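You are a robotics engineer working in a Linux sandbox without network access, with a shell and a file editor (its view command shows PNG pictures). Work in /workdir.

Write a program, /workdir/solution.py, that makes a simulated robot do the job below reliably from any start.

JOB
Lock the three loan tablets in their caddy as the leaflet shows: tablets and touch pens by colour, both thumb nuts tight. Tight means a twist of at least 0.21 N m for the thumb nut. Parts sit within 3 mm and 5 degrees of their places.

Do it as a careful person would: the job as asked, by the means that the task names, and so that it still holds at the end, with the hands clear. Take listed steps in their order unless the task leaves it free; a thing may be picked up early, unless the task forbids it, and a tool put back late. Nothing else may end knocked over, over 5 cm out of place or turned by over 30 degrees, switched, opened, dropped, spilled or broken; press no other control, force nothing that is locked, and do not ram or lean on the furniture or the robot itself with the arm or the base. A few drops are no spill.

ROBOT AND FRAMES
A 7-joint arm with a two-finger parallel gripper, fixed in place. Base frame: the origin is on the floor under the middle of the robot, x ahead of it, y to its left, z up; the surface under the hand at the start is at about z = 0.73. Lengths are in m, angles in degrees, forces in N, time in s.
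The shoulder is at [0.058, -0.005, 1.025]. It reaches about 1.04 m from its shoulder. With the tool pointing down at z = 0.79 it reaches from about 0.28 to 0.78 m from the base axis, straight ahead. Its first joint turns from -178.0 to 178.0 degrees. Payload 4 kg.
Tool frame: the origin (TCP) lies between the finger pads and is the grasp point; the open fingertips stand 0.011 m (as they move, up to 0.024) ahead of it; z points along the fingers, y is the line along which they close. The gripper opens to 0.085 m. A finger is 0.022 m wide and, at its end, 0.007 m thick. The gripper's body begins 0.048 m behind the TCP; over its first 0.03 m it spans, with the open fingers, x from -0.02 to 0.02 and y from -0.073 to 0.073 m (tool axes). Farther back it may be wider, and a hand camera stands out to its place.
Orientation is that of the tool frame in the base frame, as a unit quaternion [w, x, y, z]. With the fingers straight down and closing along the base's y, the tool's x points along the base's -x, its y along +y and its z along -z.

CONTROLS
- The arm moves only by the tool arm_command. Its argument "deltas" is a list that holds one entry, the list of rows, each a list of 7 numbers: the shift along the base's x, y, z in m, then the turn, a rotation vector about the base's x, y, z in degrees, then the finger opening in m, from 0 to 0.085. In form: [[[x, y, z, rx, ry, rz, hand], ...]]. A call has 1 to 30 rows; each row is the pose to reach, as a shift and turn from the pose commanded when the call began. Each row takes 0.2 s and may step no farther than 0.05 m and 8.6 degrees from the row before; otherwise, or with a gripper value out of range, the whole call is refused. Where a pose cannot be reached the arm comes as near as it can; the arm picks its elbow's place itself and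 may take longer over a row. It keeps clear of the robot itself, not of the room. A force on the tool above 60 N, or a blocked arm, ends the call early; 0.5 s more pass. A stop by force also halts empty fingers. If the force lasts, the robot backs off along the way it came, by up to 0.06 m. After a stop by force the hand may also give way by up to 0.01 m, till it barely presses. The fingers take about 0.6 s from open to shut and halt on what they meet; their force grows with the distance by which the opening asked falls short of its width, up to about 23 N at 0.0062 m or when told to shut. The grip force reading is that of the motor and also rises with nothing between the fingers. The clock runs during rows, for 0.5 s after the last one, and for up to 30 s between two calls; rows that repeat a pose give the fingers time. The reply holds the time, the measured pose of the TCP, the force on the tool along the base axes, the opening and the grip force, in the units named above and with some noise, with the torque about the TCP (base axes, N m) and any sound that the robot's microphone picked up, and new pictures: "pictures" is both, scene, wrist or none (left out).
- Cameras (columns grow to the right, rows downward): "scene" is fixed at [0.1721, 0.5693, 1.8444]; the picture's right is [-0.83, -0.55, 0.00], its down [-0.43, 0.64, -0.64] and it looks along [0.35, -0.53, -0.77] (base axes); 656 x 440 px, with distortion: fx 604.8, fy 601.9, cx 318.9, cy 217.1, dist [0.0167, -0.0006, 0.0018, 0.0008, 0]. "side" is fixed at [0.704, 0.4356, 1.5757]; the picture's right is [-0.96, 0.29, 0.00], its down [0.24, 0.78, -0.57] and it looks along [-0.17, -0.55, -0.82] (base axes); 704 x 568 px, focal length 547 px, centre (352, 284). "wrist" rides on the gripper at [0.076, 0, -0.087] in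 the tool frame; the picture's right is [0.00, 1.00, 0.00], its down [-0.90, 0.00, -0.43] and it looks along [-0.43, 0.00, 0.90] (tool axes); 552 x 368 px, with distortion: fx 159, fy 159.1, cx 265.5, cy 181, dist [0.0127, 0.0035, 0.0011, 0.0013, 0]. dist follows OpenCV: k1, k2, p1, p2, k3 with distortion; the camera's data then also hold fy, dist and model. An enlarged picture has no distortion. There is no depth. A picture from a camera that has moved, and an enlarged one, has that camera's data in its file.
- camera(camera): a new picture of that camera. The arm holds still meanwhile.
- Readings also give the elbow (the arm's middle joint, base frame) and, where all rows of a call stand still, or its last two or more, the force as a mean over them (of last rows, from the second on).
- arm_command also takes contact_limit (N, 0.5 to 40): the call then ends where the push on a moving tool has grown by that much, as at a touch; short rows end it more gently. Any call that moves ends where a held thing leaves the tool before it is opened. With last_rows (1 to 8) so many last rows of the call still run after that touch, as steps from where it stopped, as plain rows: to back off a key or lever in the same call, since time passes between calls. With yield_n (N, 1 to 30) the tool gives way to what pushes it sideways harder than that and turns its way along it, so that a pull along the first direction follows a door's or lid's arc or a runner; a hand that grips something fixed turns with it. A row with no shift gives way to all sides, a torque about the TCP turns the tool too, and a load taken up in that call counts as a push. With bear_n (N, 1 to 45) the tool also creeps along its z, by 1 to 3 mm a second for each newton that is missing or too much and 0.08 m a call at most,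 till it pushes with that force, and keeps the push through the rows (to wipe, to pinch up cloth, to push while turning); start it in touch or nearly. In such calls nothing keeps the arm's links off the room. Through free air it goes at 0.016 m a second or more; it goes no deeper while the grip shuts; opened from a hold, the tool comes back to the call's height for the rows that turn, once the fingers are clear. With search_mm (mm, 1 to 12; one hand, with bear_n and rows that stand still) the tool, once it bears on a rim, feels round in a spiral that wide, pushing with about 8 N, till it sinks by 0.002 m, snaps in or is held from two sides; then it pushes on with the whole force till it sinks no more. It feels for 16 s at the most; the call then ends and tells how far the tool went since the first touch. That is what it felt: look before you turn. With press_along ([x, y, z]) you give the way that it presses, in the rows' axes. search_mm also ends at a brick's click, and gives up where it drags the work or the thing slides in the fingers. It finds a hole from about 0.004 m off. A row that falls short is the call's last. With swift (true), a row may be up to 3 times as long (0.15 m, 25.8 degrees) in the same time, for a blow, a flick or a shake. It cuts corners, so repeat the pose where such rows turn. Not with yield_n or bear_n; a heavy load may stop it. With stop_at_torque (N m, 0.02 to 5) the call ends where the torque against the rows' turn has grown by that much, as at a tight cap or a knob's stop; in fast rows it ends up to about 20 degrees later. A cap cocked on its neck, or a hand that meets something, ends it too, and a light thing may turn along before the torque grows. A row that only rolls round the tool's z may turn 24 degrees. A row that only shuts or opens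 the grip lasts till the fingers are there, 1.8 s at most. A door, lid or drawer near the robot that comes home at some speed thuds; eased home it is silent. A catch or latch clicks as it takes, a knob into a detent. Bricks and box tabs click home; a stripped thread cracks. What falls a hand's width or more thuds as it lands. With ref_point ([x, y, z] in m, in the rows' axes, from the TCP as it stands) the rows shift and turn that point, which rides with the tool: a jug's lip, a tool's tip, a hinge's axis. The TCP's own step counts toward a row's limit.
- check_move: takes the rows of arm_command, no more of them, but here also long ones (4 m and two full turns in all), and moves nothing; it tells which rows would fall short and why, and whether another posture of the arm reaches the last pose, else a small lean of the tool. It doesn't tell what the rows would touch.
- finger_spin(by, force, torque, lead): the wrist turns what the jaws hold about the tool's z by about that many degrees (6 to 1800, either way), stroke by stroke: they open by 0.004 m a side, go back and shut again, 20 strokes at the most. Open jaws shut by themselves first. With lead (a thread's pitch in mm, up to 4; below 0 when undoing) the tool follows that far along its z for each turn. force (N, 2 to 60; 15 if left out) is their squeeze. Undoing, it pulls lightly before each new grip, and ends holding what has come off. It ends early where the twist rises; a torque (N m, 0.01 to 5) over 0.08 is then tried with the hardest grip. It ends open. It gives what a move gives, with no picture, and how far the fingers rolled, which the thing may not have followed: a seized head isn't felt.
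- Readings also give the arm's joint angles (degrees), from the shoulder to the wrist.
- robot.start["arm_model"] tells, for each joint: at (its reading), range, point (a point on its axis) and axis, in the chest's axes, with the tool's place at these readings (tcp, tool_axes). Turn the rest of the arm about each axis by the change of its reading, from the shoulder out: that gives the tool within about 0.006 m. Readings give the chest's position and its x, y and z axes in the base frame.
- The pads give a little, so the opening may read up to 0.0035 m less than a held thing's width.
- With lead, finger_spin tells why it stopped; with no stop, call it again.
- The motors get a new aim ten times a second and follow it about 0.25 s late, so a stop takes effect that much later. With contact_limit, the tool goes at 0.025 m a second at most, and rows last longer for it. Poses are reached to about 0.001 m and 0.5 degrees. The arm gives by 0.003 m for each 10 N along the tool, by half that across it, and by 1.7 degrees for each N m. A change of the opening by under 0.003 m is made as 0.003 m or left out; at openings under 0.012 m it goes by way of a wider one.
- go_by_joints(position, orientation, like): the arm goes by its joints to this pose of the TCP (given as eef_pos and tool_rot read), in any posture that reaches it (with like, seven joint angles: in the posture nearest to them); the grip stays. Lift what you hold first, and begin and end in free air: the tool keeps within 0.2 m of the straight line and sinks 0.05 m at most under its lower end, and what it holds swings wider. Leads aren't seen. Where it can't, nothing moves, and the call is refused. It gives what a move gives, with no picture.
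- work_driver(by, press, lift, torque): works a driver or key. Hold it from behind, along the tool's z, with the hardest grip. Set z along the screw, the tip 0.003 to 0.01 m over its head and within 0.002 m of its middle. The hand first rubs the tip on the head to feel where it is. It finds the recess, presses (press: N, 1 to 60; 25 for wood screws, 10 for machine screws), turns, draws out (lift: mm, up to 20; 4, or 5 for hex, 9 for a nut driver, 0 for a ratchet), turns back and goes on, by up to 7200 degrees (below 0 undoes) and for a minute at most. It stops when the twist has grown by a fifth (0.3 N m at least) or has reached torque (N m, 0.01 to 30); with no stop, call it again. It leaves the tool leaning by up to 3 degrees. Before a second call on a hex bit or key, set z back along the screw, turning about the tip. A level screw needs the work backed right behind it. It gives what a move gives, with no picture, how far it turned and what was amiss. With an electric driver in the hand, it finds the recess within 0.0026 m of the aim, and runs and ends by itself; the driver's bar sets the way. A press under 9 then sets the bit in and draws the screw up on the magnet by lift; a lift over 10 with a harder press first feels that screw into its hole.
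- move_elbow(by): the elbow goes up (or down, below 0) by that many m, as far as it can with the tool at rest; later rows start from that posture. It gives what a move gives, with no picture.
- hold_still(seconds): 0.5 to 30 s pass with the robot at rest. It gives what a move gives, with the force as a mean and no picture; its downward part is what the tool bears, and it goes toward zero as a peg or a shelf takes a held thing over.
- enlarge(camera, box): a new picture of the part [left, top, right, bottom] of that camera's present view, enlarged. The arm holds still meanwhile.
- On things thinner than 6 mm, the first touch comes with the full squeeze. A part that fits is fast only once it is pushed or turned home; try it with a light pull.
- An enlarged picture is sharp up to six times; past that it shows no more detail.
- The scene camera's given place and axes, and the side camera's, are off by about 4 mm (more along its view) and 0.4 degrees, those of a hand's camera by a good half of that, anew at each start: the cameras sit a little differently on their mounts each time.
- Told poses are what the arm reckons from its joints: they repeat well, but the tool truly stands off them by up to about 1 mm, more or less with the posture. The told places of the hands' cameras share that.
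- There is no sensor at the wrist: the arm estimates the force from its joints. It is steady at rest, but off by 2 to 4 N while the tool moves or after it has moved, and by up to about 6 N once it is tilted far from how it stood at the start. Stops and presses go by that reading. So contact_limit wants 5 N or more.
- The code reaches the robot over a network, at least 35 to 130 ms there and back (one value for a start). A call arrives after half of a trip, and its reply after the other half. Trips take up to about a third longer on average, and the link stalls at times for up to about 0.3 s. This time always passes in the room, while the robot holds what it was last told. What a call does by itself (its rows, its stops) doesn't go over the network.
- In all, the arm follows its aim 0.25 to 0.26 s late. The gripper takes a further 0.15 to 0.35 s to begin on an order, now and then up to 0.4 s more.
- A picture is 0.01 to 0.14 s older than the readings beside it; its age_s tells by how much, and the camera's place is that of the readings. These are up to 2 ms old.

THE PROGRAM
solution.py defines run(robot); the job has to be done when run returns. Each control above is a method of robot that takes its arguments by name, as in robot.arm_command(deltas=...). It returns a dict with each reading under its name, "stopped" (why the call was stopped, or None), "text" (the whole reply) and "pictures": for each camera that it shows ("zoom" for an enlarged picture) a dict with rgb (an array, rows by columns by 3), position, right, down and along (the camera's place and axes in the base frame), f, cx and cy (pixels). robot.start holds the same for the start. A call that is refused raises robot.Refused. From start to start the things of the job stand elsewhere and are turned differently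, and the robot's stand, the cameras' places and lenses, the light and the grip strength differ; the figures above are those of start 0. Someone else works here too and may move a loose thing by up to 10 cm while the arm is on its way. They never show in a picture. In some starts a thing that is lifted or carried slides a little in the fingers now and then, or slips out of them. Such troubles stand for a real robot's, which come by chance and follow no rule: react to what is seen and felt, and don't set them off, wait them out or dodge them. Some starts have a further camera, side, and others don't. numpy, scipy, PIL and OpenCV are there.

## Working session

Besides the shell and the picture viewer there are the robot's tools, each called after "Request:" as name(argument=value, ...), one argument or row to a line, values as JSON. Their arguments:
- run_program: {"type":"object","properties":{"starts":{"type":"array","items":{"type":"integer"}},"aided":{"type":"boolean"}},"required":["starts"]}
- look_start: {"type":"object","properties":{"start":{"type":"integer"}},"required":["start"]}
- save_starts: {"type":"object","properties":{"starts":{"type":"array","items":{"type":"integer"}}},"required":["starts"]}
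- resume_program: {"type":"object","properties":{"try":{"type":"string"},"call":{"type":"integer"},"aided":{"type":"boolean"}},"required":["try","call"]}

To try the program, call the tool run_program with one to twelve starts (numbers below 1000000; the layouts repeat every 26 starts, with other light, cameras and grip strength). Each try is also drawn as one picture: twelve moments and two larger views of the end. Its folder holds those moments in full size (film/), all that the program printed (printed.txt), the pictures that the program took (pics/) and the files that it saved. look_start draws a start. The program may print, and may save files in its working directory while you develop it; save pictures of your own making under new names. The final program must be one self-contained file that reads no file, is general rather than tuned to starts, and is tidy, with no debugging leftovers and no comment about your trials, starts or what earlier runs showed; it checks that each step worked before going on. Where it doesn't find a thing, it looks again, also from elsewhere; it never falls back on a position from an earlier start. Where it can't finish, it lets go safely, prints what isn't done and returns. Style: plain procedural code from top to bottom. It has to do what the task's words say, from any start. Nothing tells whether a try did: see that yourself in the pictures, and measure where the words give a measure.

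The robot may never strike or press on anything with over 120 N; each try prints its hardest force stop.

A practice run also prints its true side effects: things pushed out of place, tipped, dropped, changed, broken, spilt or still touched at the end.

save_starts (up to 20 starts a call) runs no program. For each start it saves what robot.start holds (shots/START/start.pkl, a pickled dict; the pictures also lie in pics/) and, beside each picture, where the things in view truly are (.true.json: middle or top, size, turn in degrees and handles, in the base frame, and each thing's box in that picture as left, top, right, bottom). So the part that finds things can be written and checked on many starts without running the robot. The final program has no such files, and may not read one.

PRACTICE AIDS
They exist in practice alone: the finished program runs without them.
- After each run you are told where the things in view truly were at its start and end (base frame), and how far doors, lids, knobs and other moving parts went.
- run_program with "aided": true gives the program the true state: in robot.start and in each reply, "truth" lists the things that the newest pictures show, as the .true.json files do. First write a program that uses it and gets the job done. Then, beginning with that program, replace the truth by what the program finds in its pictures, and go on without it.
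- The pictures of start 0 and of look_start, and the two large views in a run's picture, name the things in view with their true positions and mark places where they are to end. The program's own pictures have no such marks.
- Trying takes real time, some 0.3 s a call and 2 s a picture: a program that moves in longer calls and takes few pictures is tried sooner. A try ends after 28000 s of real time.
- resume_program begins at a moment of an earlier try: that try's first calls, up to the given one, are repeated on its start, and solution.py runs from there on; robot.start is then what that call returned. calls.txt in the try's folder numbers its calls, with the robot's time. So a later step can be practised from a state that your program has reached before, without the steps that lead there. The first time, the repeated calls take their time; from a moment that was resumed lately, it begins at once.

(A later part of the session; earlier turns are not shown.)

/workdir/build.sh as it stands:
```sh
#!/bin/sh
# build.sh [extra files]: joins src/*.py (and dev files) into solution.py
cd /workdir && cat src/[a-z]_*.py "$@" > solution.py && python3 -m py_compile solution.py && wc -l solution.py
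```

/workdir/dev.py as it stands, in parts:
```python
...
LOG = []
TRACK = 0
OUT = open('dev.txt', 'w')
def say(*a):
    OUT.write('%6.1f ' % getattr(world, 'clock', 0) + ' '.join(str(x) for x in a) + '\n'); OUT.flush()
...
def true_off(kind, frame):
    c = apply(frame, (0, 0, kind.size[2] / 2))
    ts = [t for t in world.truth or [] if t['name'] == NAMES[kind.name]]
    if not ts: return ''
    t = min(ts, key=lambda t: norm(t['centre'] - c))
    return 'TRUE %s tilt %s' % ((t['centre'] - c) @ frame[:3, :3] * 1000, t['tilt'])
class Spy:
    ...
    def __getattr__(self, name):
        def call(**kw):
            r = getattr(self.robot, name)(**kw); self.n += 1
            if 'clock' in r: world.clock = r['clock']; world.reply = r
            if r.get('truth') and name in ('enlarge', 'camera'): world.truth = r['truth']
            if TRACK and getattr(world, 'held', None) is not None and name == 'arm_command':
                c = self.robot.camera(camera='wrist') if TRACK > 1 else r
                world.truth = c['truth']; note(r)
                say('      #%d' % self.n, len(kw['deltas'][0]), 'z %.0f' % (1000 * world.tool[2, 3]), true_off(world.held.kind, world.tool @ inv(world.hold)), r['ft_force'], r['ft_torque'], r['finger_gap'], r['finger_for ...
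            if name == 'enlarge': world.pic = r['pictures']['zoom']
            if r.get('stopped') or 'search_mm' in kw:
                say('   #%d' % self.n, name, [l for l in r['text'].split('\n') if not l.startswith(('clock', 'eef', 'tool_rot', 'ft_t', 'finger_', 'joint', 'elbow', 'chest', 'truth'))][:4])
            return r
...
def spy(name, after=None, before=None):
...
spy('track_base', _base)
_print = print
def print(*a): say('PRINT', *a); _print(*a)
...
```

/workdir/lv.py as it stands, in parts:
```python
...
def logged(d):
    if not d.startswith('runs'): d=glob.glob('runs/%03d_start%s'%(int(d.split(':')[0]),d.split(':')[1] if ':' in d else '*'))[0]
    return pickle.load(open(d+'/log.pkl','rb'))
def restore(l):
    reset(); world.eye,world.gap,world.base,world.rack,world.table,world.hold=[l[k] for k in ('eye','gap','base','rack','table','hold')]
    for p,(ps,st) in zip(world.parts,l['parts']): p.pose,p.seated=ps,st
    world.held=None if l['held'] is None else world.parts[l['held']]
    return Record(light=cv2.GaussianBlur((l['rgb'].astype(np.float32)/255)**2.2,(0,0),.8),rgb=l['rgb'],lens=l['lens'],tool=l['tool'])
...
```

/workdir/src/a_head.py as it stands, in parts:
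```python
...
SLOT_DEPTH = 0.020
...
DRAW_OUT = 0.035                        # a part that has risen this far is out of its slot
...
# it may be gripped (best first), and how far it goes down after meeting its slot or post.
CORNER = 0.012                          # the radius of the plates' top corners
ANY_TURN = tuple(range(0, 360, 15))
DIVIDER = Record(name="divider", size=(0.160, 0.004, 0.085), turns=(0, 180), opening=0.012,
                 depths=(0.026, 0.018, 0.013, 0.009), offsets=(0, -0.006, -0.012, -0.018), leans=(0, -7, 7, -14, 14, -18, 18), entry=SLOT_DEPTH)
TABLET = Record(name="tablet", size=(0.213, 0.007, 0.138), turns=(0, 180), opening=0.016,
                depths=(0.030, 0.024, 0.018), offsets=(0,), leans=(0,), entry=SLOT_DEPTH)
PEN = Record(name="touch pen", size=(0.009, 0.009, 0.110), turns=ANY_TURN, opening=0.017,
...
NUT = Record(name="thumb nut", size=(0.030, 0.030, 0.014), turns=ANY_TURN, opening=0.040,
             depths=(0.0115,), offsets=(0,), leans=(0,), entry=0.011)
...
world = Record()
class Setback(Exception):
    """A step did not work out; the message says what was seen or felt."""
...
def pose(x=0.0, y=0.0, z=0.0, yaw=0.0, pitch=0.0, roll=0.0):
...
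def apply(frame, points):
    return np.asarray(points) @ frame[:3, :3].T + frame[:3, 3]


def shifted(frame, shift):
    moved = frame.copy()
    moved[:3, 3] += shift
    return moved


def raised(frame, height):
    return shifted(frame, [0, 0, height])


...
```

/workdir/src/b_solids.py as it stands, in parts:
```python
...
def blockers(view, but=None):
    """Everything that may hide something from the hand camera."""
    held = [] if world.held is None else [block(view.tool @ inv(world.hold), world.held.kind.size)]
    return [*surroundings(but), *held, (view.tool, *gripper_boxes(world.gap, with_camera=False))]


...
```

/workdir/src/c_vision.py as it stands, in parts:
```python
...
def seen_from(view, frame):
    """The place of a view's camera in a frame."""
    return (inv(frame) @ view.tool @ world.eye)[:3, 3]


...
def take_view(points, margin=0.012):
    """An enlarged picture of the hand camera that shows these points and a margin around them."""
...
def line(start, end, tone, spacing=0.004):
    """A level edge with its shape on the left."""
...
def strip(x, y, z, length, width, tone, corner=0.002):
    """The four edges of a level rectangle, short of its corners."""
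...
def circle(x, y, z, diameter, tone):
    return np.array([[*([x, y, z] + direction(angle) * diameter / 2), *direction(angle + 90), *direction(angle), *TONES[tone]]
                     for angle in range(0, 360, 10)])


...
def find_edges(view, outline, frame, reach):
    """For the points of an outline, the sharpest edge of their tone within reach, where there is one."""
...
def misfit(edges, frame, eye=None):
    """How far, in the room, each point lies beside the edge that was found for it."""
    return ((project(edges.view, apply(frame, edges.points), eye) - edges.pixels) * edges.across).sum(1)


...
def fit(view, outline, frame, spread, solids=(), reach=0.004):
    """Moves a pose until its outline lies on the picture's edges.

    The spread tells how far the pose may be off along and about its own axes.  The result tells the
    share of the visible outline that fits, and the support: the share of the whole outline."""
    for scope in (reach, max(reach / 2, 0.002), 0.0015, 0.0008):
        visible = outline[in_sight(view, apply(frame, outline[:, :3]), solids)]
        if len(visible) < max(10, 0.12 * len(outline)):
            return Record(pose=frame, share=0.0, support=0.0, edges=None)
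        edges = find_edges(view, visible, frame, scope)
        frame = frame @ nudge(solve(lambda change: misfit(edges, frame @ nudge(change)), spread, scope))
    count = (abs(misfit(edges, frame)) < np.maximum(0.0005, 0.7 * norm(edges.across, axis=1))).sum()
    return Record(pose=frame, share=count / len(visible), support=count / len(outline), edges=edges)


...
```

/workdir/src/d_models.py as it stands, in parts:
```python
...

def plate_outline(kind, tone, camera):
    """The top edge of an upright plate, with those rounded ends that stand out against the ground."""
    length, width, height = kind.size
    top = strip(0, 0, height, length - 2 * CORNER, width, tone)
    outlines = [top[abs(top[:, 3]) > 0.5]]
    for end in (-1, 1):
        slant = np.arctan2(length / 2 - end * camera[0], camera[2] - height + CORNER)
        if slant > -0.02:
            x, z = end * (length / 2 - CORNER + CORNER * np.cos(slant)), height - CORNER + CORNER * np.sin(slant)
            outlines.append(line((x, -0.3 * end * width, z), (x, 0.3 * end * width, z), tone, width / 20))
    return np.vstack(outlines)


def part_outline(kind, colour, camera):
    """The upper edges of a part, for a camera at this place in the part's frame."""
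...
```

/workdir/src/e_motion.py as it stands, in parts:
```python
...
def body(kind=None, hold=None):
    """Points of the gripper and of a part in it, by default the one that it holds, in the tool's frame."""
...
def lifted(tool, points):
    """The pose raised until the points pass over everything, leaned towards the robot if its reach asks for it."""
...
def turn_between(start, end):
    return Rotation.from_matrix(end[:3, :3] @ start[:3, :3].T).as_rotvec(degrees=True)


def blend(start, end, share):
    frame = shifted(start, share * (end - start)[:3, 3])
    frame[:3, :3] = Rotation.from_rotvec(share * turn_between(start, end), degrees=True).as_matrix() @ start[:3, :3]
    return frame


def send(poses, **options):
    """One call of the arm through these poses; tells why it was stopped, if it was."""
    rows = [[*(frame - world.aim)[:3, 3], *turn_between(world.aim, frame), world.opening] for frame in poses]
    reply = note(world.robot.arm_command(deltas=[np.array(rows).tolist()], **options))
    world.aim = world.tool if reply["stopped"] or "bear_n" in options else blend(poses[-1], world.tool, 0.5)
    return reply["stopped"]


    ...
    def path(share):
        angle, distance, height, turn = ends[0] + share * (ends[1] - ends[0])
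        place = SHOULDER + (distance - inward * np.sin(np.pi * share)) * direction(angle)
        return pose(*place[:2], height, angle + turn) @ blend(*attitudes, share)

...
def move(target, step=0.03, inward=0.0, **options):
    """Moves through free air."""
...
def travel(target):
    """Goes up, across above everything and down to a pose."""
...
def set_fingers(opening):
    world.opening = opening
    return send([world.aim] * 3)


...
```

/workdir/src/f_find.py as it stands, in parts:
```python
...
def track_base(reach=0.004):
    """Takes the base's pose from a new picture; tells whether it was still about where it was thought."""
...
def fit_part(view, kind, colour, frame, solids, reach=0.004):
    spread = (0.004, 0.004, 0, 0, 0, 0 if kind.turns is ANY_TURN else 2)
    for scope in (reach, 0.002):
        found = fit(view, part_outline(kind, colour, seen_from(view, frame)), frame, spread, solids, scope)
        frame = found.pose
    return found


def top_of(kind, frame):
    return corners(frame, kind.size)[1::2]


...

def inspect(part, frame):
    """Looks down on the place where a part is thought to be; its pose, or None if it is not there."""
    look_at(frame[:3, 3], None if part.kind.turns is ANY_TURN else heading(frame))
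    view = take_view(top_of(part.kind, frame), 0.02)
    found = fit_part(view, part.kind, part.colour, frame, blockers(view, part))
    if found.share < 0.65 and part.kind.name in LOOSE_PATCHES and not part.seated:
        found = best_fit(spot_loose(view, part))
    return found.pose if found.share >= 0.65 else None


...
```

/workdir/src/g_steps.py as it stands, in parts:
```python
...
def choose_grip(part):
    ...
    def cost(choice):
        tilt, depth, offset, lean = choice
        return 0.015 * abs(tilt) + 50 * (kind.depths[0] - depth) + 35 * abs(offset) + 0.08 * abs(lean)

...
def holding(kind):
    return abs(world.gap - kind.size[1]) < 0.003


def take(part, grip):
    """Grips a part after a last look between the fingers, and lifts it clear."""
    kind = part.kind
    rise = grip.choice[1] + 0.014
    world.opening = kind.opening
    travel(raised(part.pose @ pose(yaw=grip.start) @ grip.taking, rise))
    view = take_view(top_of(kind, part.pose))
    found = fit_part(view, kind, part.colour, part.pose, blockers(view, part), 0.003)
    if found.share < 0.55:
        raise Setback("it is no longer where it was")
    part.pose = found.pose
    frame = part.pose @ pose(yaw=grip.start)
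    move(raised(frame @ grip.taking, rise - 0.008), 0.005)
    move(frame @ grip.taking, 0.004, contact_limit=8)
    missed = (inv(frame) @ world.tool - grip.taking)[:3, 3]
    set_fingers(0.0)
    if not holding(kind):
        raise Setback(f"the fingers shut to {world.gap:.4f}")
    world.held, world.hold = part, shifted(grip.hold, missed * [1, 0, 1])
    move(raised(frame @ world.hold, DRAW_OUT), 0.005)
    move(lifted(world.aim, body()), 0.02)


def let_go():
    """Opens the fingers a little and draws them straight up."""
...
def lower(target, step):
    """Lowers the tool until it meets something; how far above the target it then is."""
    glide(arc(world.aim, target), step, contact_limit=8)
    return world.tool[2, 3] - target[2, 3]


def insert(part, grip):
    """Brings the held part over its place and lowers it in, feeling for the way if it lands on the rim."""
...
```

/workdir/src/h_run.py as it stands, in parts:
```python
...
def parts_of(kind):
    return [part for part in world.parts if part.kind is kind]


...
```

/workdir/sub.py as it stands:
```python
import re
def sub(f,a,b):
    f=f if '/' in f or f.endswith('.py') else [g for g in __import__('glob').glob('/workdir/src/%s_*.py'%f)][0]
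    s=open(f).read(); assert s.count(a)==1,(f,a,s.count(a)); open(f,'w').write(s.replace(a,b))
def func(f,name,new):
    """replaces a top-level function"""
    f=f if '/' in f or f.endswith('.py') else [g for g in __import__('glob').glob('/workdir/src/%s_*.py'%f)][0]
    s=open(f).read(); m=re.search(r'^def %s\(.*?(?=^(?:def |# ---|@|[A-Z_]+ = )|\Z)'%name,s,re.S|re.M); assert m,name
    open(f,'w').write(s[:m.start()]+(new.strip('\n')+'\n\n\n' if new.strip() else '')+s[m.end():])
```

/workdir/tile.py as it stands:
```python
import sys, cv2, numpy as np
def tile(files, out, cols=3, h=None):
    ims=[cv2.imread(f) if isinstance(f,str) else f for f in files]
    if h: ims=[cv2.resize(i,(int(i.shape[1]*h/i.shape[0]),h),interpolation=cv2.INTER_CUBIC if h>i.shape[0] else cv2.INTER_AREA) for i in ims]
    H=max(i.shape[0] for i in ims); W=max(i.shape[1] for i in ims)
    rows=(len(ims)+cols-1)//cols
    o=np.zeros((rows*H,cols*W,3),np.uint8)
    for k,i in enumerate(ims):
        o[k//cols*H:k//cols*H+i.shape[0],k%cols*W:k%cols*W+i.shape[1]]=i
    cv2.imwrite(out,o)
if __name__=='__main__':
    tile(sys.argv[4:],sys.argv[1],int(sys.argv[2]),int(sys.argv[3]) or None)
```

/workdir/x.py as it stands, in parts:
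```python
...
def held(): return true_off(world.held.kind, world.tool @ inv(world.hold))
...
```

View /workdir/pics/t.png

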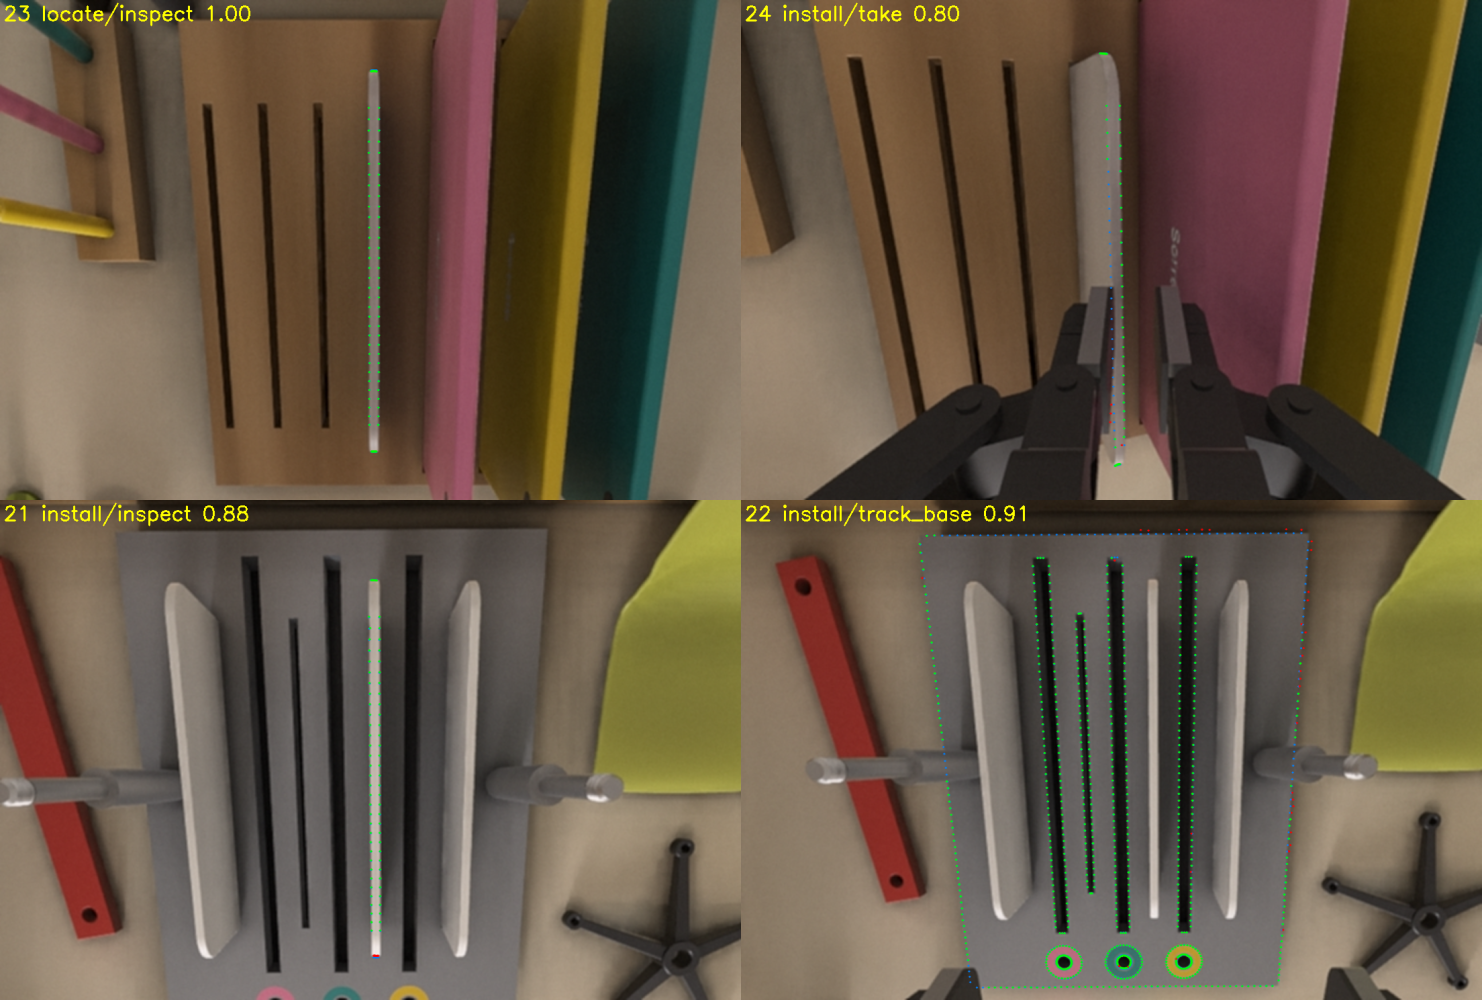

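View /workdir/pics/t2.png

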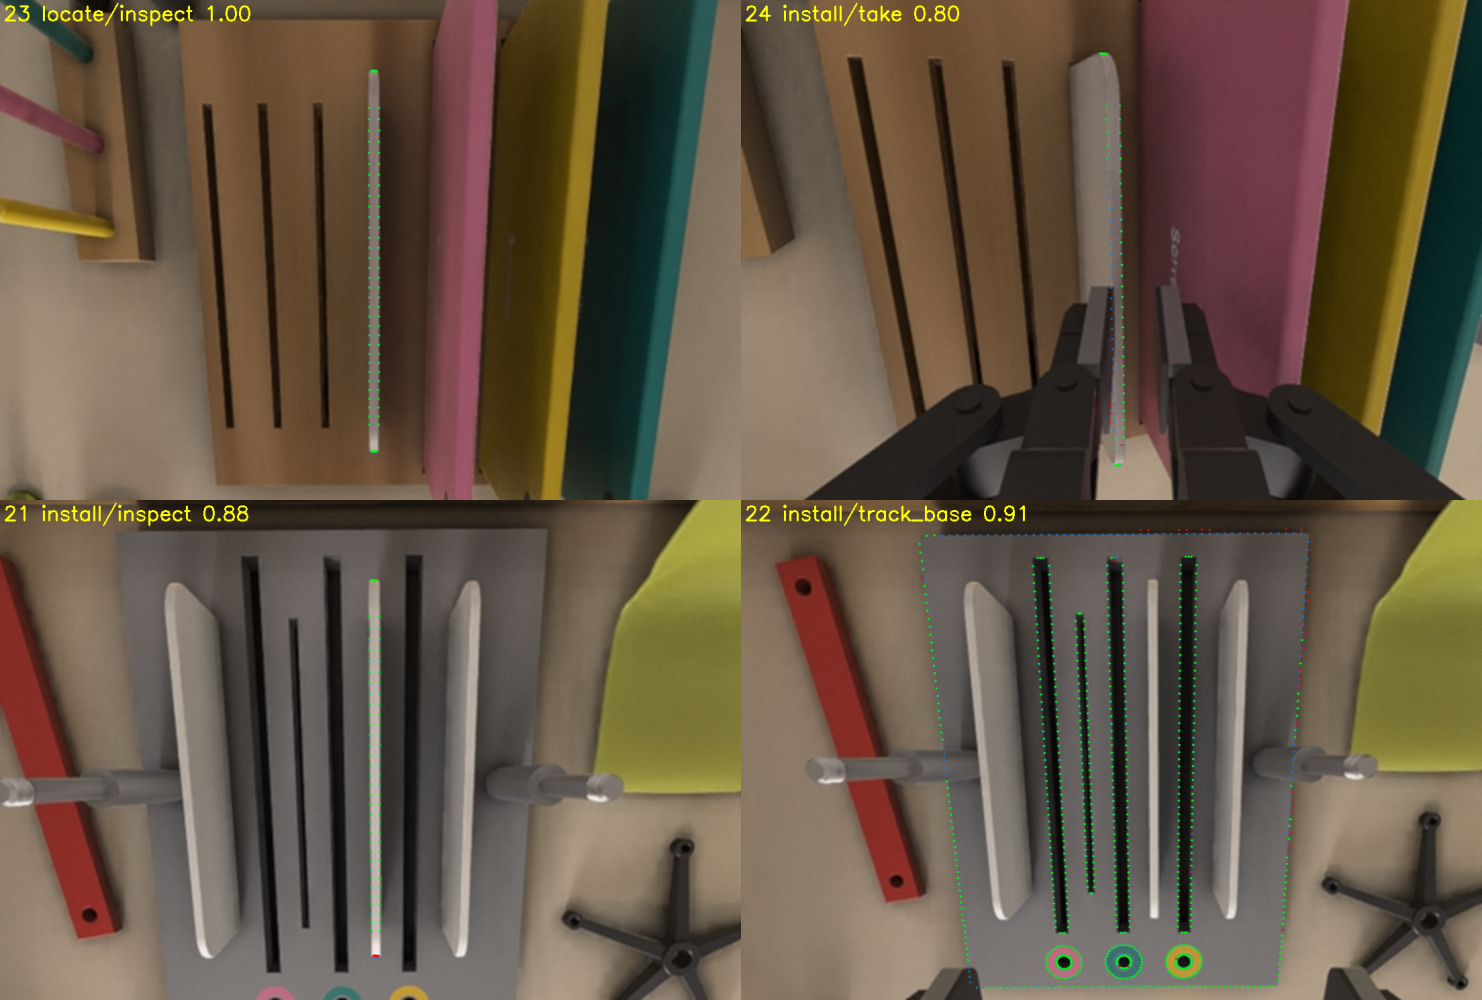

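```bash
cd /workdir && export OMP_NUM_THREADS=1 OPENBLAS_NUM_THREADS=1 && cat > /tmp/a.py <<'E'
import sys; sys.path.insert(0,'/workdir')
from lv import *
ims=[]
def rect(v,frame,x0,x1,z0,z1,st=.0001):
    M=inv(v.tool@world.eye)@frame
    plane=np.c_[M[:3,0]*st,-M[:3,2]*st,apply(M,(x0,0,z1))]
    return cv2.warpPerspective(v.rgb[:,:,::-1],v.lens@plane,(int((x1-x0)/st),int((z1-z0)/st)),flags=cv2.INTER_CUBIC|cv2.WARP_INVERSE_MAP)
def rr(im,kind,R,x0,z1,col,st=.0001):
    L,_,H=kind.size
    pts=[(L/2,H-.03),(L/2,H-.02)]+[(L/2-R+R*np.cos(a),H-R+R*np.sin(a)) for a in np.linspace(0,np.pi/2,8)]+[(L/2-.02,H),(L/2-.03,H)]
    for s in (1,-1):
        for x,z in pts: cv2.circle(im,(int((s*x-x0)/st),int((z1-z)/st)),2,col,-1)
def ends(v,kind,f):
    L,W,H=kind.size
    side=np.sign(seen_from(v,f)[1])
    for e in (-1,1):
        x0=e*(L/2-.012)-.022
        im=rect(v,f@pose(0,-side*W/2),x0,x0+.044,H-.035,H+.008)
        for R,c in ((.008,(0,255,0)),(.012,(0,0,255))): rr(im,kind,R,x0,H+.008,c)
        ims.append(im)
l=logged('22:0')[16]; v=restore(l); ends(v,DIVIDER,world.base@world.parts[0].seat)
l=logged('22:3')[16]; v=restore(l); ends(v,DIVIDER,world.base@world.parts[0].seat)
for r,n in (('22:3',7),('22:0',7)):
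    L=logged(r); restore(L[8]); ts=[p.pose for p in parts_of(TABLET)]; rack=world.rack; v=restore(L[n])
    ends(v,TABLET,min(ts,key=lambda f:(inv(rack)@f)[1,3]))
tile(ims,'pics/t.png',4,430)
E
python3 /tmp/a.py
```

```text
(no output)
```

View /workdir/pics/t.png

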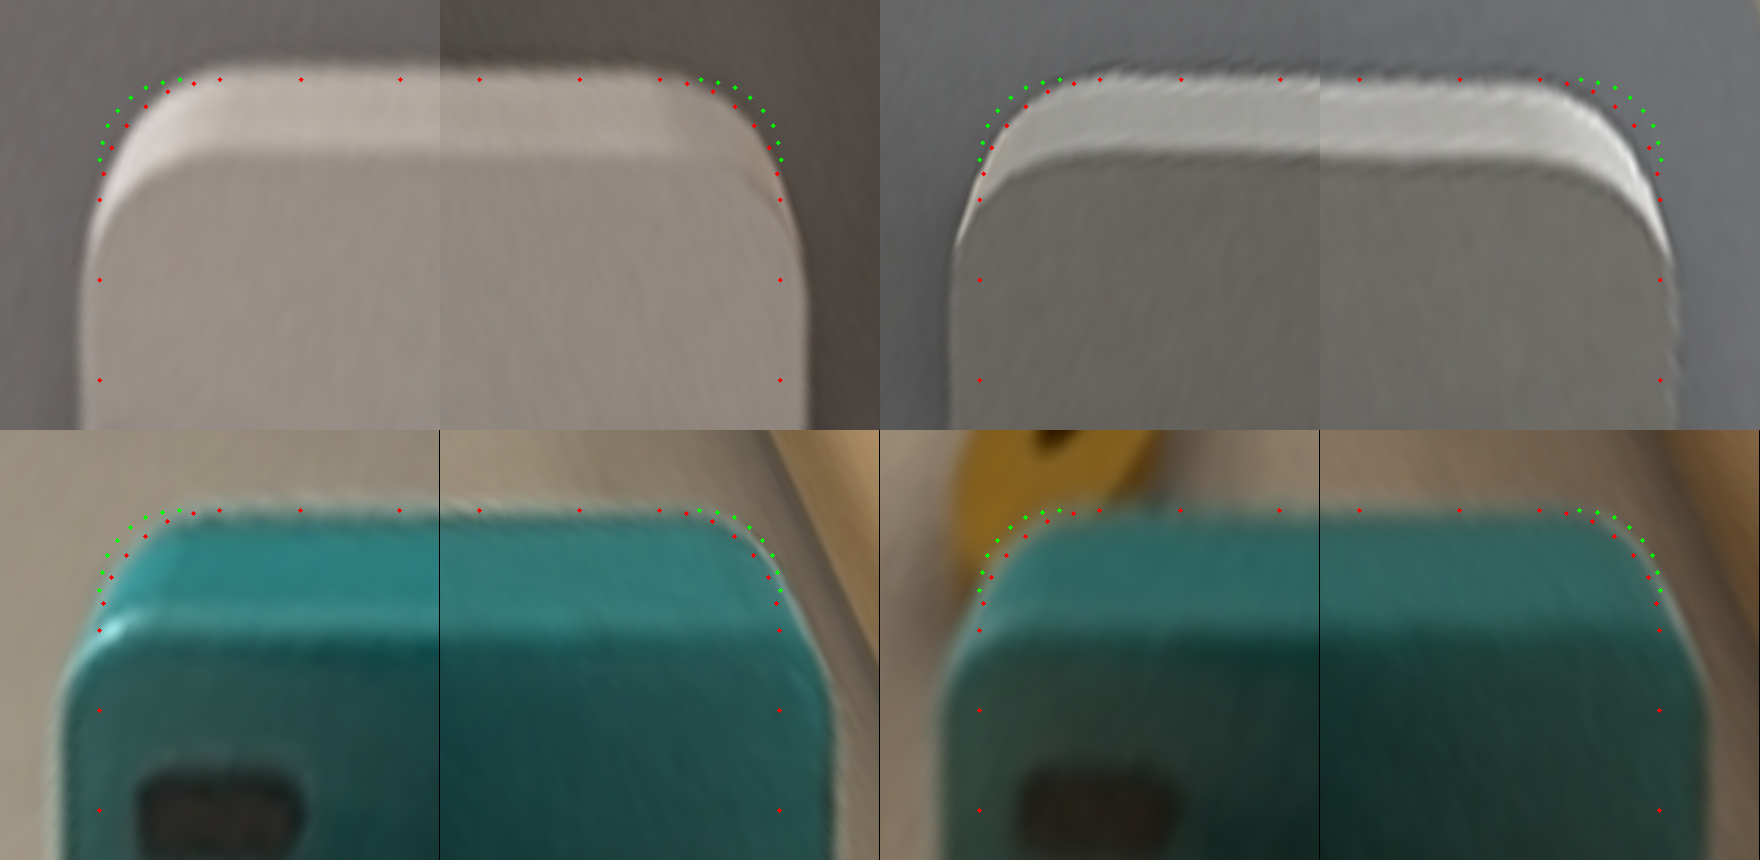

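```bash
cd /workdir && export OMP_NUM_THREADS=1 OPENBLAS_NUM_THREADS=1 && cat > /tmp/a.py <<'E'
import sys; sys.path.insert(0,'/workdir')
from lv import *
import off
def ends(v,f,R):
    off.CORNER=R
    o=part_outline(DIVIDER,None,seen_from(v,f))
    out=[]
    for e in (-1,1):
        oo=o[(abs(o[:,4])>.5)&(o[:,0]*e>0)]
        if not len(oo): out.append(np.nan); continue
        ed=find_edges(v,oo,f,.002); out.append(-1000*np.median(misfit(ed,f)) if len(ed.points) else np.nan)
    return out
for r in ('22:0','22:3','23:0','23:5'):
    L=logged(r)
    for n,l in enumerate(L):
        if l['tag'] in ('locate/inspect','install/take'):
            v=restore(l); f=l['fits'][0][2]
            print(r,n,l['tag'],seen_from(v,f).round(3).tolist(),[np.round(sum(ends(v,f,R)),2).item() for R in (.012,.014,.016)])
print()
for r in ('21:0','21:3','22:0','22:3','23:0','23:5'):
    L=logged(r)
    for n,l in enumerate(L):
        if l['held'] is not None:
            v=restore(l); f=v.tool@inv(world.hold)
            t=min([t for t in l['truth'] if t['name']=='divider'],key=lambda t:norm(t['centre']-f[:3,3]))
            tr=(t['centre']-apply(f,(0,0,.0425)))@f[:3,:3]*1000
            cam=seen_from(v,f); out=[]
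            for x0 in (-.06,-.04,.02,.035,.05):
                o=strip(x0+.007,0,.085,.014,.004,'light',0)
                o=np.vstack([line((x0,-.002,.085),(x0+.014,-.002,.085),'light',.0005),line((x0+.014,.002,.085),(x0,.002,.085),'light',.0005)])
                ed=find_edges(v,o,f,.0008); m=-misfit(ed,f)
                a,b=m[ed.points[:,1]>0],m[ed.points[:,1]<0]
                w=np.median(a)+np.median(b) if min(len(a),len(b))>10 else np.nan
                d=np.array([x0+.007,0,.085])-cam
                out.append(1000*w/.004*abs(d[2]))
            print(r,n,'true',tr.round(1),t['tilt'],'dz from widths',np.round(out,1),'ends',np.round(ends(v,f,.014),1))
E
python3 /tmp/a.py 2>&1 | grep -v Warn
```

```text
22:0 8 locate/inspect [0.001, 0.001, 0.331] [-0.53, 0.43, 1.58]
22:0 9 install/take [-0.007, 0.0, 0.244] [-0.32, 1.22, 2.69]
22:0 13 locate/inspect [0.002, -0.0, 0.331] [-0.65, 0.42, 1.53]
22:0 14 install/take [-0.007, -0.001, 0.243] [-0.09, 1.39, 2.84]
22:0 18 locate/inspect [0.001, 0.0, 0.331] [-0.65, 0.39, 1.49]
22:0 19 install/take [0.063, -0.0, 0.226] [-0.62, 0.71, 2.13]
22:0 23 locate/inspect [0.001, 0.001, 0.33] [-0.59, 0.52, 1.61]
22:0 24 install/take [0.063, 0.037, 0.221] [-0.28, 1.08, 2.49]
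22:3 8 locate/inspect [-0.001, -0.002, 0.326] [-0.51, 0.68, 1.64]
22:3 9 install/take [-0.006, -0.003, 0.239] [-0.23, 1.24, 2.83]
22:3 13 locate/inspect [-0.0, -0.003, 0.327] [-0.52, 0.57, 1.58]
22:3 14 install/take [-0.025, -0.004, 0.24] [-0.05, 1.46, 2.95]
22:3 18 locate/inspect [-0.0, -0.002, 0.326] [-0.93, 0.16, 1.3]
22:3 19 install/take [0.061, -0.003, 0.221] [-0.51, 0.95, 2.35]
23:0 8 locate/inspect [0.001, -0.0, 0.331] [-0.6, 0.5, 1.49]
23:0 9 install/take [0.04, 0.0, 0.234] [0.14, 1.71, 3.12]
23:5 8 locate/inspect [-0.001, 0.003, 0.322] [-1.13, 0.1, 1.27]
23:5 9 install/take [0.028, 0.003, 0.231] [-2.23, -0.64, 0.76]

21:0 10 true [-1.6  0.4 -5. ] 2 dz from widths [-9.2  nan  1.2 -1.9 -2.7] ends [-2.2  nan]
21:3 10 true [-1.8 -0.1 -6.7] 3 dz from widths [18.3 20.6 -0.1 -2.9 -2. ] ends [-1.1  1.8]
22:0 10 true [-0.1  0.  -1.1] 0 dz from widths [-18.    nan   6.    3.    1.9] ends [-1.6  nan]
22:0 15 true [-0.5  0.  -0.8] 0 dz from widths [ -4.8 -29.8   9.    8.3   5.5] ends [-1.6  nan]
22:0 20 true [-1.4  0.4 -4.1] 1 dz from widths [-19.3 -12.1   0.7  -0.1  -1.8] ends [ nan -0.4]
22:3 10 true [-0.9 -0.3  0.8] 0 dz from widths [-9.  22.1  9.3  6.6  3.2] ends [nan 1.6]
22:3 15 true [-0.8  0.3 -0.3] 0 dz from widths [49.3 21.2  1.6 -5.6  0.7] ends [-2.5  0.6]
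23:0 10 true [-0.9  0.2 -0.1] 0 dz from widths [-13.2   nan  -0.7  -1.9   3.1] ends [nan 0.6]
23:0 11 true [-0.4  0.  -0. ] 0 dz from widths [-13.5 -12.2  -1.8   2.9   3.2] ends [nan 1.2]
23:0 12 true [-0.5  0.  -0.1] 0 dz from widths [-12.4 -10.7  -1.8   7.6   5.7] ends [nan 1.4]
23:0 13 true [-0.4  0.2 -6.7] 0 dz from widths [-14.5 -13.7  -1.1  -5.3  -6.4] ends [ nan -1.1]
23:0 14 true [-0.7 -0.2 -6.6] 1 dz from widths [-14.  -14.2  -1.9  -5.7  -6.4] ends [nan -1.]
23:0 15 true [-0.8  0.4 -7.2] 0 dz from widths [-14.6 -13.   -1.5  -6.   -7. ] ends [nan -1.]
23:0 16 true [ 0.1 -0.3 -0.3] 0 dz from widths [-14.  -18.1   1.8   3.6   3. ] ends [nan 1.4]
23:0 17 true [ 0.2  0.4 -0.6] 0 dz from widths [-13.5 -12.4  -4.9  -1.    5.2] ends [nan 1.4]
23:0 18 true [-0.1 -0.1 -0.4] 0 dz from widths [-11.1 -11.3   6.3   4.    4.2] ends [nan 1.4]
23:5 10 true [ 1.5 -1.   0.1] 0 dz from widths [-4.4 -2.4  6.8  7.9  6.1] ends [nan 0.1]
23:5 11 true [ 1.6 -0.8  0.2] 0 dz from widths [-6.2  nan  9.4  9.5  4.4] ends [nan 0.2]
23:5 12 true [ 1.1 -0.   0.4] 0 dz from widths [-4.   nan 10.7  9.3  4.2] ends [nan 0.2]
23:5 13 true [ 1.9 -0.1  0.1] 0 dz from widths [-5.1 -3.2 11.1 11.3  8.3] ends [nan 0.2]
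23:5 14 true [ 1.9 -0.5  0.4] 0 dz from widths [-6.4  nan  9.5  8.9  6.4] ends [nan 0.3]
23:5 15 true [ 0.8 -0.2  0.6] 0 dz from widths [-6.2 -7.  -2.8 11.2 10.6] ends [ nan -0.7]
23:5 16 true [ 0.9 -0.7  0.5] 0 dz from widths [-7.3 -3.2  9.5  9.2  4.9] ends [ nan -0.6]
23:5 17 true [ 1.  -0.7  0.8] 0 dz from widths [-6.5 -0.7 11.6 11.   9.2] ends [ nan -0.8]
23:5 18 true [ 0.5 -0.8  0.8] 0 dz from widths [-6.2 -1.4 11.6 10.2 10.3] ends [ nan -0.7]
```

```bash
cd /workdir
python3 - <<'E'
from sub import *
sub('a','''CORNER = 0.012                          # the radius of the plates' top corners
''','')
sub('a','''DIVIDER = Record(name="divider", size=(0.160, 0.004, 0.085), turns=(0, 180), opening=0.012,
                 depths=(0.026, 0.018, 0.013, 0.009), offsets=(0, -0.006, -0.012, -0.018), leans=(0, -7, 7, -14, 14, -18, 18), entry=SLOT_DEPTH)
TABLET = Record(name="tablet", size=(0.213, 0.007, 0.138), turns=(0, 180), opening=0.016,
''','''DIVIDER = Record(name="divider", size=(0.160, 0.004, 0.085), corner=0.013, turns=(0, 180), opening=0.012,
                 depths=(0.026, 0.018, 0.013, 0.009), offsets=(0, -0.006, -0.012, -0.018), leans=(0, -7, 7, -14, 14, -18, 18), entry=SLOT_DEPTH)
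TABLET = Record(name="tablet", size=(0.213, 0.007, 0.138), corner=0.011, turns=(0, 180), opening=0.016,
''')
func('d','plate_outline','''
def plate_outline(kind, tone, camera):
    """The top edge of an upright plate, with those rounded ends that stand out against the ground."""
    (length, width, height), corner = kind.size, kind.corner
    top = strip(0, 0, height, length - 2 * corner, width, tone)
    outlines = [top[abs(top[:, 3]) > 0.5]]
    for end in (-1, 1):
        aside, above = length / 2 - corner - end * camera[0], camera[2] - height + corner
        slant = np.arctan2(aside, above) + np.arcsin(corner / np.hypot(aside, above))
        if slant > -0.02:
            x, z = end * (length / 2 - corner + corner * np.cos(slant)), height - corner + corner * np.sin(slant)
            outlines.append(line((x, -0.3 * end * width, z), (x, 0.3 * end * width, z), tone, width / 20))
    return np.vstack(outlines)
''')
sub('c','''    for scope in (reach, max(reach / 2, 0.002), 0.0015, 0.0008):''','''    for scope in np.minimum(reach, (reach, max(reach / 2, 0.002), 0.0015, 0.0008)):''')
sub('g','''0.015 * abs(tilt) + 50 * (kind.depths[0] - depth) + 35 * abs(offset) + 0.08 * abs(lean)''','''0.015 * abs(tilt) + 3 * (1 - depth / kind.depths[0]) ** 2 + 60 * (kind.depths[0] - depth) + 35 * abs(offset) + 0.05 * abs(lean)''')
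func('g','take','''
def take(part, grip):
    """Grips a part after a last look between the fingers, and lifts it clear."""
    kind = part.kind
    rise = grip.choice[1] + 0.014
    world.opening = kind.opening
    travel(raised(part.pose @ pose(yaw=grip.start) @ grip.taking, rise))
    found = look_for(part, part.pose)
    if found is None:
        raise Setback("it is no longer where it was")
    part.pose = found
    frame = part.pose @ pose(yaw=grip.start)
    move(raised(frame @ grip.taking, rise - 0.008), 0.005)
    move(frame @ grip.taking, 0.004, contact_limit=8)
    missed = (inv(frame) @ world.tool - grip.taking)[:3, 3]
    set_fingers(0.0)
    if world.gap < kind.size[1] - 0.003:
        raise Setback("the fingers shut on nothing")
    world.held, world.hold = part, shifted(grip.hold, missed * [1, 0, 1])
    move(raised(frame @ grip.taking, DRAW_OUT), 0.005)
    if not holding(kind):
        raise Setback("it does not lie flat between the fingers")
    move(lifted(world.aim, body()), 0.02)
''')
sub('f','''def inspect(part, frame):''','''def look_for(part, frame):
    """The pose of a part that is thought to be near the fingers, or None if it is not there."""
    view = take_view(top_of(part.kind, frame))
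    found = fit_part(view, part.kind, part.colour, frame, blockers(view, part), 0.003)
    return found.pose if found.share >= 0.55 else None


def inspect(part, frame):''')
func('g','insert','''
def carry_to(frame):
    """The pose of the tool that puts the held part into a pose."""
    return frame @ world.hold


def wiggle_down(start, depth, across, along=0.0):
    """Lowers the held part from a pose by some depth, wiggling it so that it finds its opening."""
    phases = np.arange(1, 31) * np.pi / 3
    swell = np.minimum(1, np.minimum(phases, phases[-1] - phases) / np.pi)
    return send([raised(carry_to(start @ pose(size * along * np.cos(phase), size * across * np.sin(phase))), -depth * phase / phases[-1])
                 for phase, size in zip(phases, swell)], contact_limit=12)


def slot_in(kind, seat):
    """Puts one corner of the held plate into its slot, draws it against the slot's end and lowers the rest.

    Tells how far above its seat the plate stopped."""
    half, slope = kind.size[0] / 2, np.degrees(0.0056 / kind.size[0])

    def cornered(depth, shift, share=1.0):
        return seat @ pose(shift - half, 0, SLOT_DEPTH - depth, pitch=-share * slope) @ pose(half)

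    stations = [cornered(0.0035, 0.002), cornered(0.0035, -0.0015), cornered(0.011, -0.0015), cornered(0.013, 0, 0)]
    rows = [carry_to(blend(start, end, share)) for start, end in zip(stations, stations[1:]) for share in np.linspace(0, 1, 8)[1:]]
    move(carry_to(cornered(-0.013, 0.002)), 0.004)
    if lower(carry_to(cornered(-0.002, 0.002)), 0.002) < 0.002:
        if not wiggle_down(cornered(-0.002, 0.002), 0.0055, 0.002) and not send(rows, contact_limit=12):
            lower(carry_to(seat), 0.002)
    return world.tool[2, 3] - carry_to(seat)[2, 3]


def square_up(part, grip, seat):
    """Stands the held plate on the caddy beside its slot and grips it anew."""
    stand = raised(shifted(seat, world.base[:3, 1] * (0.009 if part.seat[1, 3] <= 0 else -0.009)), SLOT_DEPTH)
    move(carry_to(raised(seat, SLOT_DEPTH + 0.018)), 0.004)
    move(carry_to(raised(stand, 0.018)), 0.004)
    lower(carry_to(stand), 0.002)
    set_fingers(part.kind.opening)
    move(stand @ grip.hold, 0.003)
    found = look_for(part, stand)
    set_fingers(0.0)
    if not holding(part.kind):
        raise Setback("it was lost")
    if found is not None:
        world.hold = shifted(grip.hold, (inv(found) @ world.tool - grip.hold)[:3, 3] * [1, 0, 1])
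    move(raised(world.aim, 0.013), 0.004)


def insert_plate(part, grip):
    for _ in range(4):
        seat = world.base @ part.seat @ pose(yaw=grip.seat)
        left = slot_in(part.kind, seat)
        if left < 0.015:
            set_fingers(part.kind.opening)
            found = look_for(part, seat)
            if found is not None and abs((inv(seat) @ found)[0, 3]) < 0.002:
                return
            set_fingers(0.0)
        square_up(part, grip, seat)
        check_base()
    raise Setback("it does not go into its slot")


def insert_peg(part, grip):
    """Lowers a pen into its hole or a part over its post, trying along the pads where it lands on the rim."""
    kind = part.kind
    seat = world.base @ part.seat @ pose(yaw=grip.seat)
    bottom = 0.007 if kind is NUT else 0
    for shift in (0, 0.002, -0.002, 0.004, -0.004, 0.006, -0.006):
        place = seat @ pose(shift)
        move(carry_to(raised(place, kind.entry + 0.012)), 0.004)
        if lower(carry_to(raised(place, kind.entry + 0.002)), 0.002) < 0.002:
            depth = min(0.006, kind.entry + 0.002 - bottom)
            if not wiggle_down(raised(place, kind.entry + 0.002), depth, 0.0015, 0.0015):
                lower(carry_to(raised(place, bottom)), 0.003)
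        if world.tool[2, 3] - carry_to(seat)[2, 3] < max(kind.entry - 0.005, bottom + 0.0015):
            return
        move(raised(world.aim, 0.01), 0.004)
    raise Setback("it does not go in")


def check_base():
    if not track_base(0.0015):
        raise Setback("the base is no longer where it was")


def insert(part, grip):
    """Brings the held part over its place and lowers it in."""
    travel(carry_to(raised(world.base @ part.seat @ pose(yaw=grip.seat), part.kind.entry + 0.018)))
    check_base()
    (insert_plate if part.kind in (DIVIDER, TABLET) else insert_peg)(part, grip)
''')
sub('dev.py',"""                say('      #%d' % self.n, len(kw['deltas'][0]), 'z %.0f' % (1000 * world.tool[2, 3]), true_off(world.held.kind, world.tool @ inv(world.hold)), r['ft_force'], r['ft_torque'], r['finger_gap'], r['finger_force'])
""","""                text = true_off(world.held.kind, world.tool @ inv(world.hold)); now = world.off
                if TRACK > 1 or norm(now - getattr(world, 'was', 0 * now)) > 1.9:
                    say('      SLID #%d' % self.n, world.held.kind.name, [f.name for f in traceback.extract_stack() if f.name not in ('outer', 'call', 'send', 'glide')][-3:], 'z %.0f' % (1000 * world.tool[2, 3]), text, r['ft_force'], r['finger_gap'])
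                    world.was = now
            if getattr(world, 'held', None) is None: world.was = np.zeros(4)
""")
sub('dev.py',"c = self.robot.camera(camera='wrist') if TRACK > 1 else r","c = r")
sub('dev.py',"""    if not ts: return ''
""","""    world.off = np.zeros(4)
    if not ts: return ''
""")
sub('dev.py',"""    return 'TRUE %s tilt""","""    world.off = np.r_[(t['centre'] - c) @ frame[:3, :3] * 1000, t['tilt'] - np.degrees(np.arccos(min(1, frame[2, 2])))]
    return 'TRUE %s tilt""")
sub('dev.py',"TRACK = 0","TRACK = 1")
sub('dev.py',"_print = print","""spy('slot_in', lambda r, kind, seat: say('  slot_in left %.1f' % (1000 * r)))
spy('wiggle_down', lambda r, start, depth, *a: say('   wiggled, left %.1f' % (1000 * (world.tool[2, 3] - carry_to(start)[2, 3] + depth)), world.reply['ft_force'], np.round(turn_between(carry_to(start), world.tool), 2).tolist()))
spy('square_up', lambda r, part, grip, seat: say('  SQUARED', (world.hold - grip.hold)[:3, 3] * 1000, true_off(part.kind, world.tool @ inv(world.hold))))
_print = print""")
E
sh build.sh dev.py
```

```text
1248 solution.py
```

Request:
run_program(
  starts=[0,3,5],
  aided=true,
)

```text
start 0: the program ran to its end; ended at 475 s after 199 calls; force stops 0; side effects: caddy divider0 is still touched; picture: runs/024_start0/film.png
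truly, at the start (base frame, m): caddy base middle [0.627, -0.327, 0.815], turned -90.0 degrees; loan tablet middle [0.605, -0.017, 0.803], turned -90.0 degrees; loan tablet middle [0.605, 0.015, 0.803], turned -90.0 degrees; loan tablet middle [0.605, 0.048, 0.803], turned -90.0 degrees; divider middle [0.605, 0.08, 0.776], turned -90.0 degrees; divider middle [0.605, 0.107, 0.776], turned -90.0 degrees; divider middle [0.605, 0.134, 0.776], turned -90.0 degrees; divider middle [0.605, 0.161, 0.776], turned -90.0 degrees; touch pen middle [0.63, 0.22, 0.789], turned -90.0 degrees; touch pen middle [0.67, 0.22, 0.789], turned -90.0 degrees; touch pen middle [0.71, 0.22, 0.789], turned -90.0 degrees; lock bar middle [0.652, -0.162, 0.736], turned 9.0 degrees; spacer sleeve middle [0.744, 0.222, 0.748], turned 137.0 degrees; spacer sleeve middle [0.739, 0.18, 0.748], turned -32.0 degrees; thumb nut middle [0.429, -0.193, 0.737], turned 105.0 degrees; thumb nut middle [0.445, -0.104, 0.737], turned -85.0 degrees
truly, at the end (base frame, m): caddy base middle [0.627, -0.327, 0.815], turned -90.0 degrees; loan tablet middle [0.605, -0.017, 0.803], turned -90.0 degrees; loan tablet middle [0.605, 0.015, 0.803], turned -90.0 degrees; loan tablet middle [0.605, 0.048, 0.803], turned -90.0 degrees; divider middle [0.648, -0.307, 0.811], turned -90.0 degrees; divider middle [0.641, -0.347, 0.778], turned -90.0 degrees; divider middle [0.641, -0.267, 0.778], turned -90.0 degrees; divider middle [0.642, -0.387, 0.778], turned -90.0 degrees; touch pen middle [0.63, 0.22, 0.789], turned -90.0 degrees; touch pen middle [0.67, 0.22, 0.789], turned -90.0 degrees; touch pen middle [0.71, 0.22, 0.789], turned -90.0 degrees; lock bar middle [0.652, -0.162, 0.736], turned 9.0 degrees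; spacer sleeve middle [0.744, 0.222, 0.748], turned 137.0 degrees; spacer sleeve middle [0.739, 0.18, 0.748], turned -32.0 degrees; thumb nut middle [0.429, -0.193, 0.737], turned 105.0 degrees; thumb nut middle [0.445, -0.104, 0.737], turned -85.0 degrees
Not done: the arm fell short of its pose

start 3: the program ran to its end; ended at 649 s after 267 calls; force stops 0; side effects: none; picture: runs/024_start3/film.png
truly, at the start (base frame, m): caddy base middle [0.608, -0.114, 0.815], turned 82.0 degrees; loan tablet middle [0.605, 0.183, 0.803], turned -90.0 degrees; loan tablet middle [0.605, 0.215, 0.803], turned -90.0 degrees; loan tablet middle [0.605, 0.248, 0.803], turned -90.0 degrees; divider middle [0.605, 0.28, 0.776], turned -90.0 degrees; divider middle [0.605, 0.307, 0.776], turned -90.0 degrees; divider middle [0.605, 0.334, 0.776], turned -90.0 degrees; divider middle [0.605, 0.361, 0.776], turned -90.0 degrees; touch pen middle [0.63, 0.42, 0.789], turned -90.0 degrees; touch pen middle [0.67, 0.42, 0.789], turned -90.0 degrees; touch pen middle [0.71, 0.42, 0.789], turned -90.0 degrees; lock bar middle [0.459, 0.058, 0.736], turned -177.0 degrees; spacer sleeve middle [0.441, 0.296, 0.748], turned -86.0 degrees; spacer sleeve middle [0.745, 0.31, 0.748], turned -104.0 degrees; thumb nut middle [0.317, 0.07, 0.737], turned -70.0 degrees; thumb nut middle [0.588, 0.131, 0.737], turned 43.0 degrees
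truly, at the end (base frame, m): caddy base middle [0.608, -0.114, 0.815], turned 82.0 degrees; loan tablet middle [0.595, -0.113, 0.805], turned 82.0 degrees; loan tablet middle [0.601, -0.072, 0.805], turned 82.0 degrees; loan tablet middle [0.588, -0.152, 0.805], turned 82.0 degrees; divider middle [0.592, -0.132, 0.778], turned -98.0 degrees; divider middle [0.597, -0.093, 0.778], turned -98.0 degrees; divider middle [0.586, -0.171, 0.778], turned -98.0 degrees; divider middle [0.603, -0.053, 0.778], turned -98.0 degrees; touch pen middle [0.63, 0.42, 0.789], turned -90.0 degrees; touch pen middle [0.718, -0.171, 0.791], turned -130.0 degrees; touch pen middle [0.71, 0.42, 0.789], turned -90.0 degrees; lock bar middle [0.459, 0.058, 0.736], turned -177.0 degrees; spacer sleeve middle [0.441, 0.296, 0.748], turned -86.0 degrees; spacer sleeve middle [0.745, 0.31, 0.748], turned -104.0 degrees; thumb nut middle [0.317, 0.07, 0.737], turned -70.0 degrees; thumb nut middle [0.588, 0.131, 0.737], turned 43.0 degrees
Not done: it does not sit in its place

start 5: the program ran to its end; ended at 529 s after 223 calls; force stops 0; side effects: caddy tablet yellow is still touched; picture: runs/024_start5/film.png
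truly, at the start (base frame, m): caddy base middle [0.67, -0.181, 0.815], turned -96.0 degrees; loan tablet middle [0.655, 0.133, 0.803], turned -90.0 degrees; loan tablet middle [0.655, 0.165, 0.803], turned -90.0 degrees; loan tablet middle [0.655, 0.198, 0.803], turned -90.0 degrees; divider middle [0.655, 0.23, 0.776], turned -90.0 degrees; divider middle [0.655, 0.257, 0.776], turned -90.0 degrees; divider middle [0.655, 0.284, 0.776], turned -90.0 degrees; divider middle [0.655, 0.311, 0.776], turned -90.0 degrees; touch pen middle [0.68, 0.37, 0.789], turned -90.0 degrees; touch pen middle [0.72, 0.37, 0.789], turned -90.0 degrees; touch pen middle [0.76, 0.37, 0.789], turned -90.0 degrees; lock bar middle [0.634, -0.015, 0.736], turned 6.0 degrees; spacer sleeve middle [0.419, 0.176, 0.748], turned 153.0 degrees; spacer sleeve middle [0.469, 0.157, 0.748], turned 76.0 degrees; thumb nut middle [0.542, 0.07, 0.737], turned -138.0 degrees; thumb nut middle [0.616, 0.091, 0.737], turned -73.0 degrees
truly, at the end (base frame, m): caddy base middle [0.67, -0.181, 0.815], turned -96.0 degrees; loan tablet middle [0.683, -0.182, 0.805], turned -96.0 degrees; loan tablet middle [0.681, -0.221, 0.842], turned -96.0 degrees; loan tablet middle [0.689, -0.142, 0.805], turned -96.0 degrees; divider middle [0.686, -0.162, 0.778], turned -96.0 degrees; divider middle [0.683, -0.202, 0.778], turned -96.0 degrees; divider middle [0.69, -0.122, 0.778], turned -96.0 degrees; divider middle [0.678, -0.241, 0.778], turned -96.0 degrees; touch pen middle [0.68, 0.37, 0.789], turned -90.0 degrees; touch pen middle [0.72, 0.37, 0.789], turned -90.0 degrees; touch pen middle [0.76, 0.37, 0.789], turned -90.0 degrees; lock bar middle [0.634, -0.015, 0.736], turned 6.0 degrees;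 spacer sleeve middle [0.419, 0.176, 0.748], turned 153.0 degrees; spacer sleeve middle [0.469, 0.157, 0.748], turned 76.0 degrees; thumb nut middle [0.542, 0.07, 0.737], turned -138.0 degrees; thumb nut middle [0.616, 0.091, 0.737], turned -73.0 degrees
Not done: the base is no longer where it was
```

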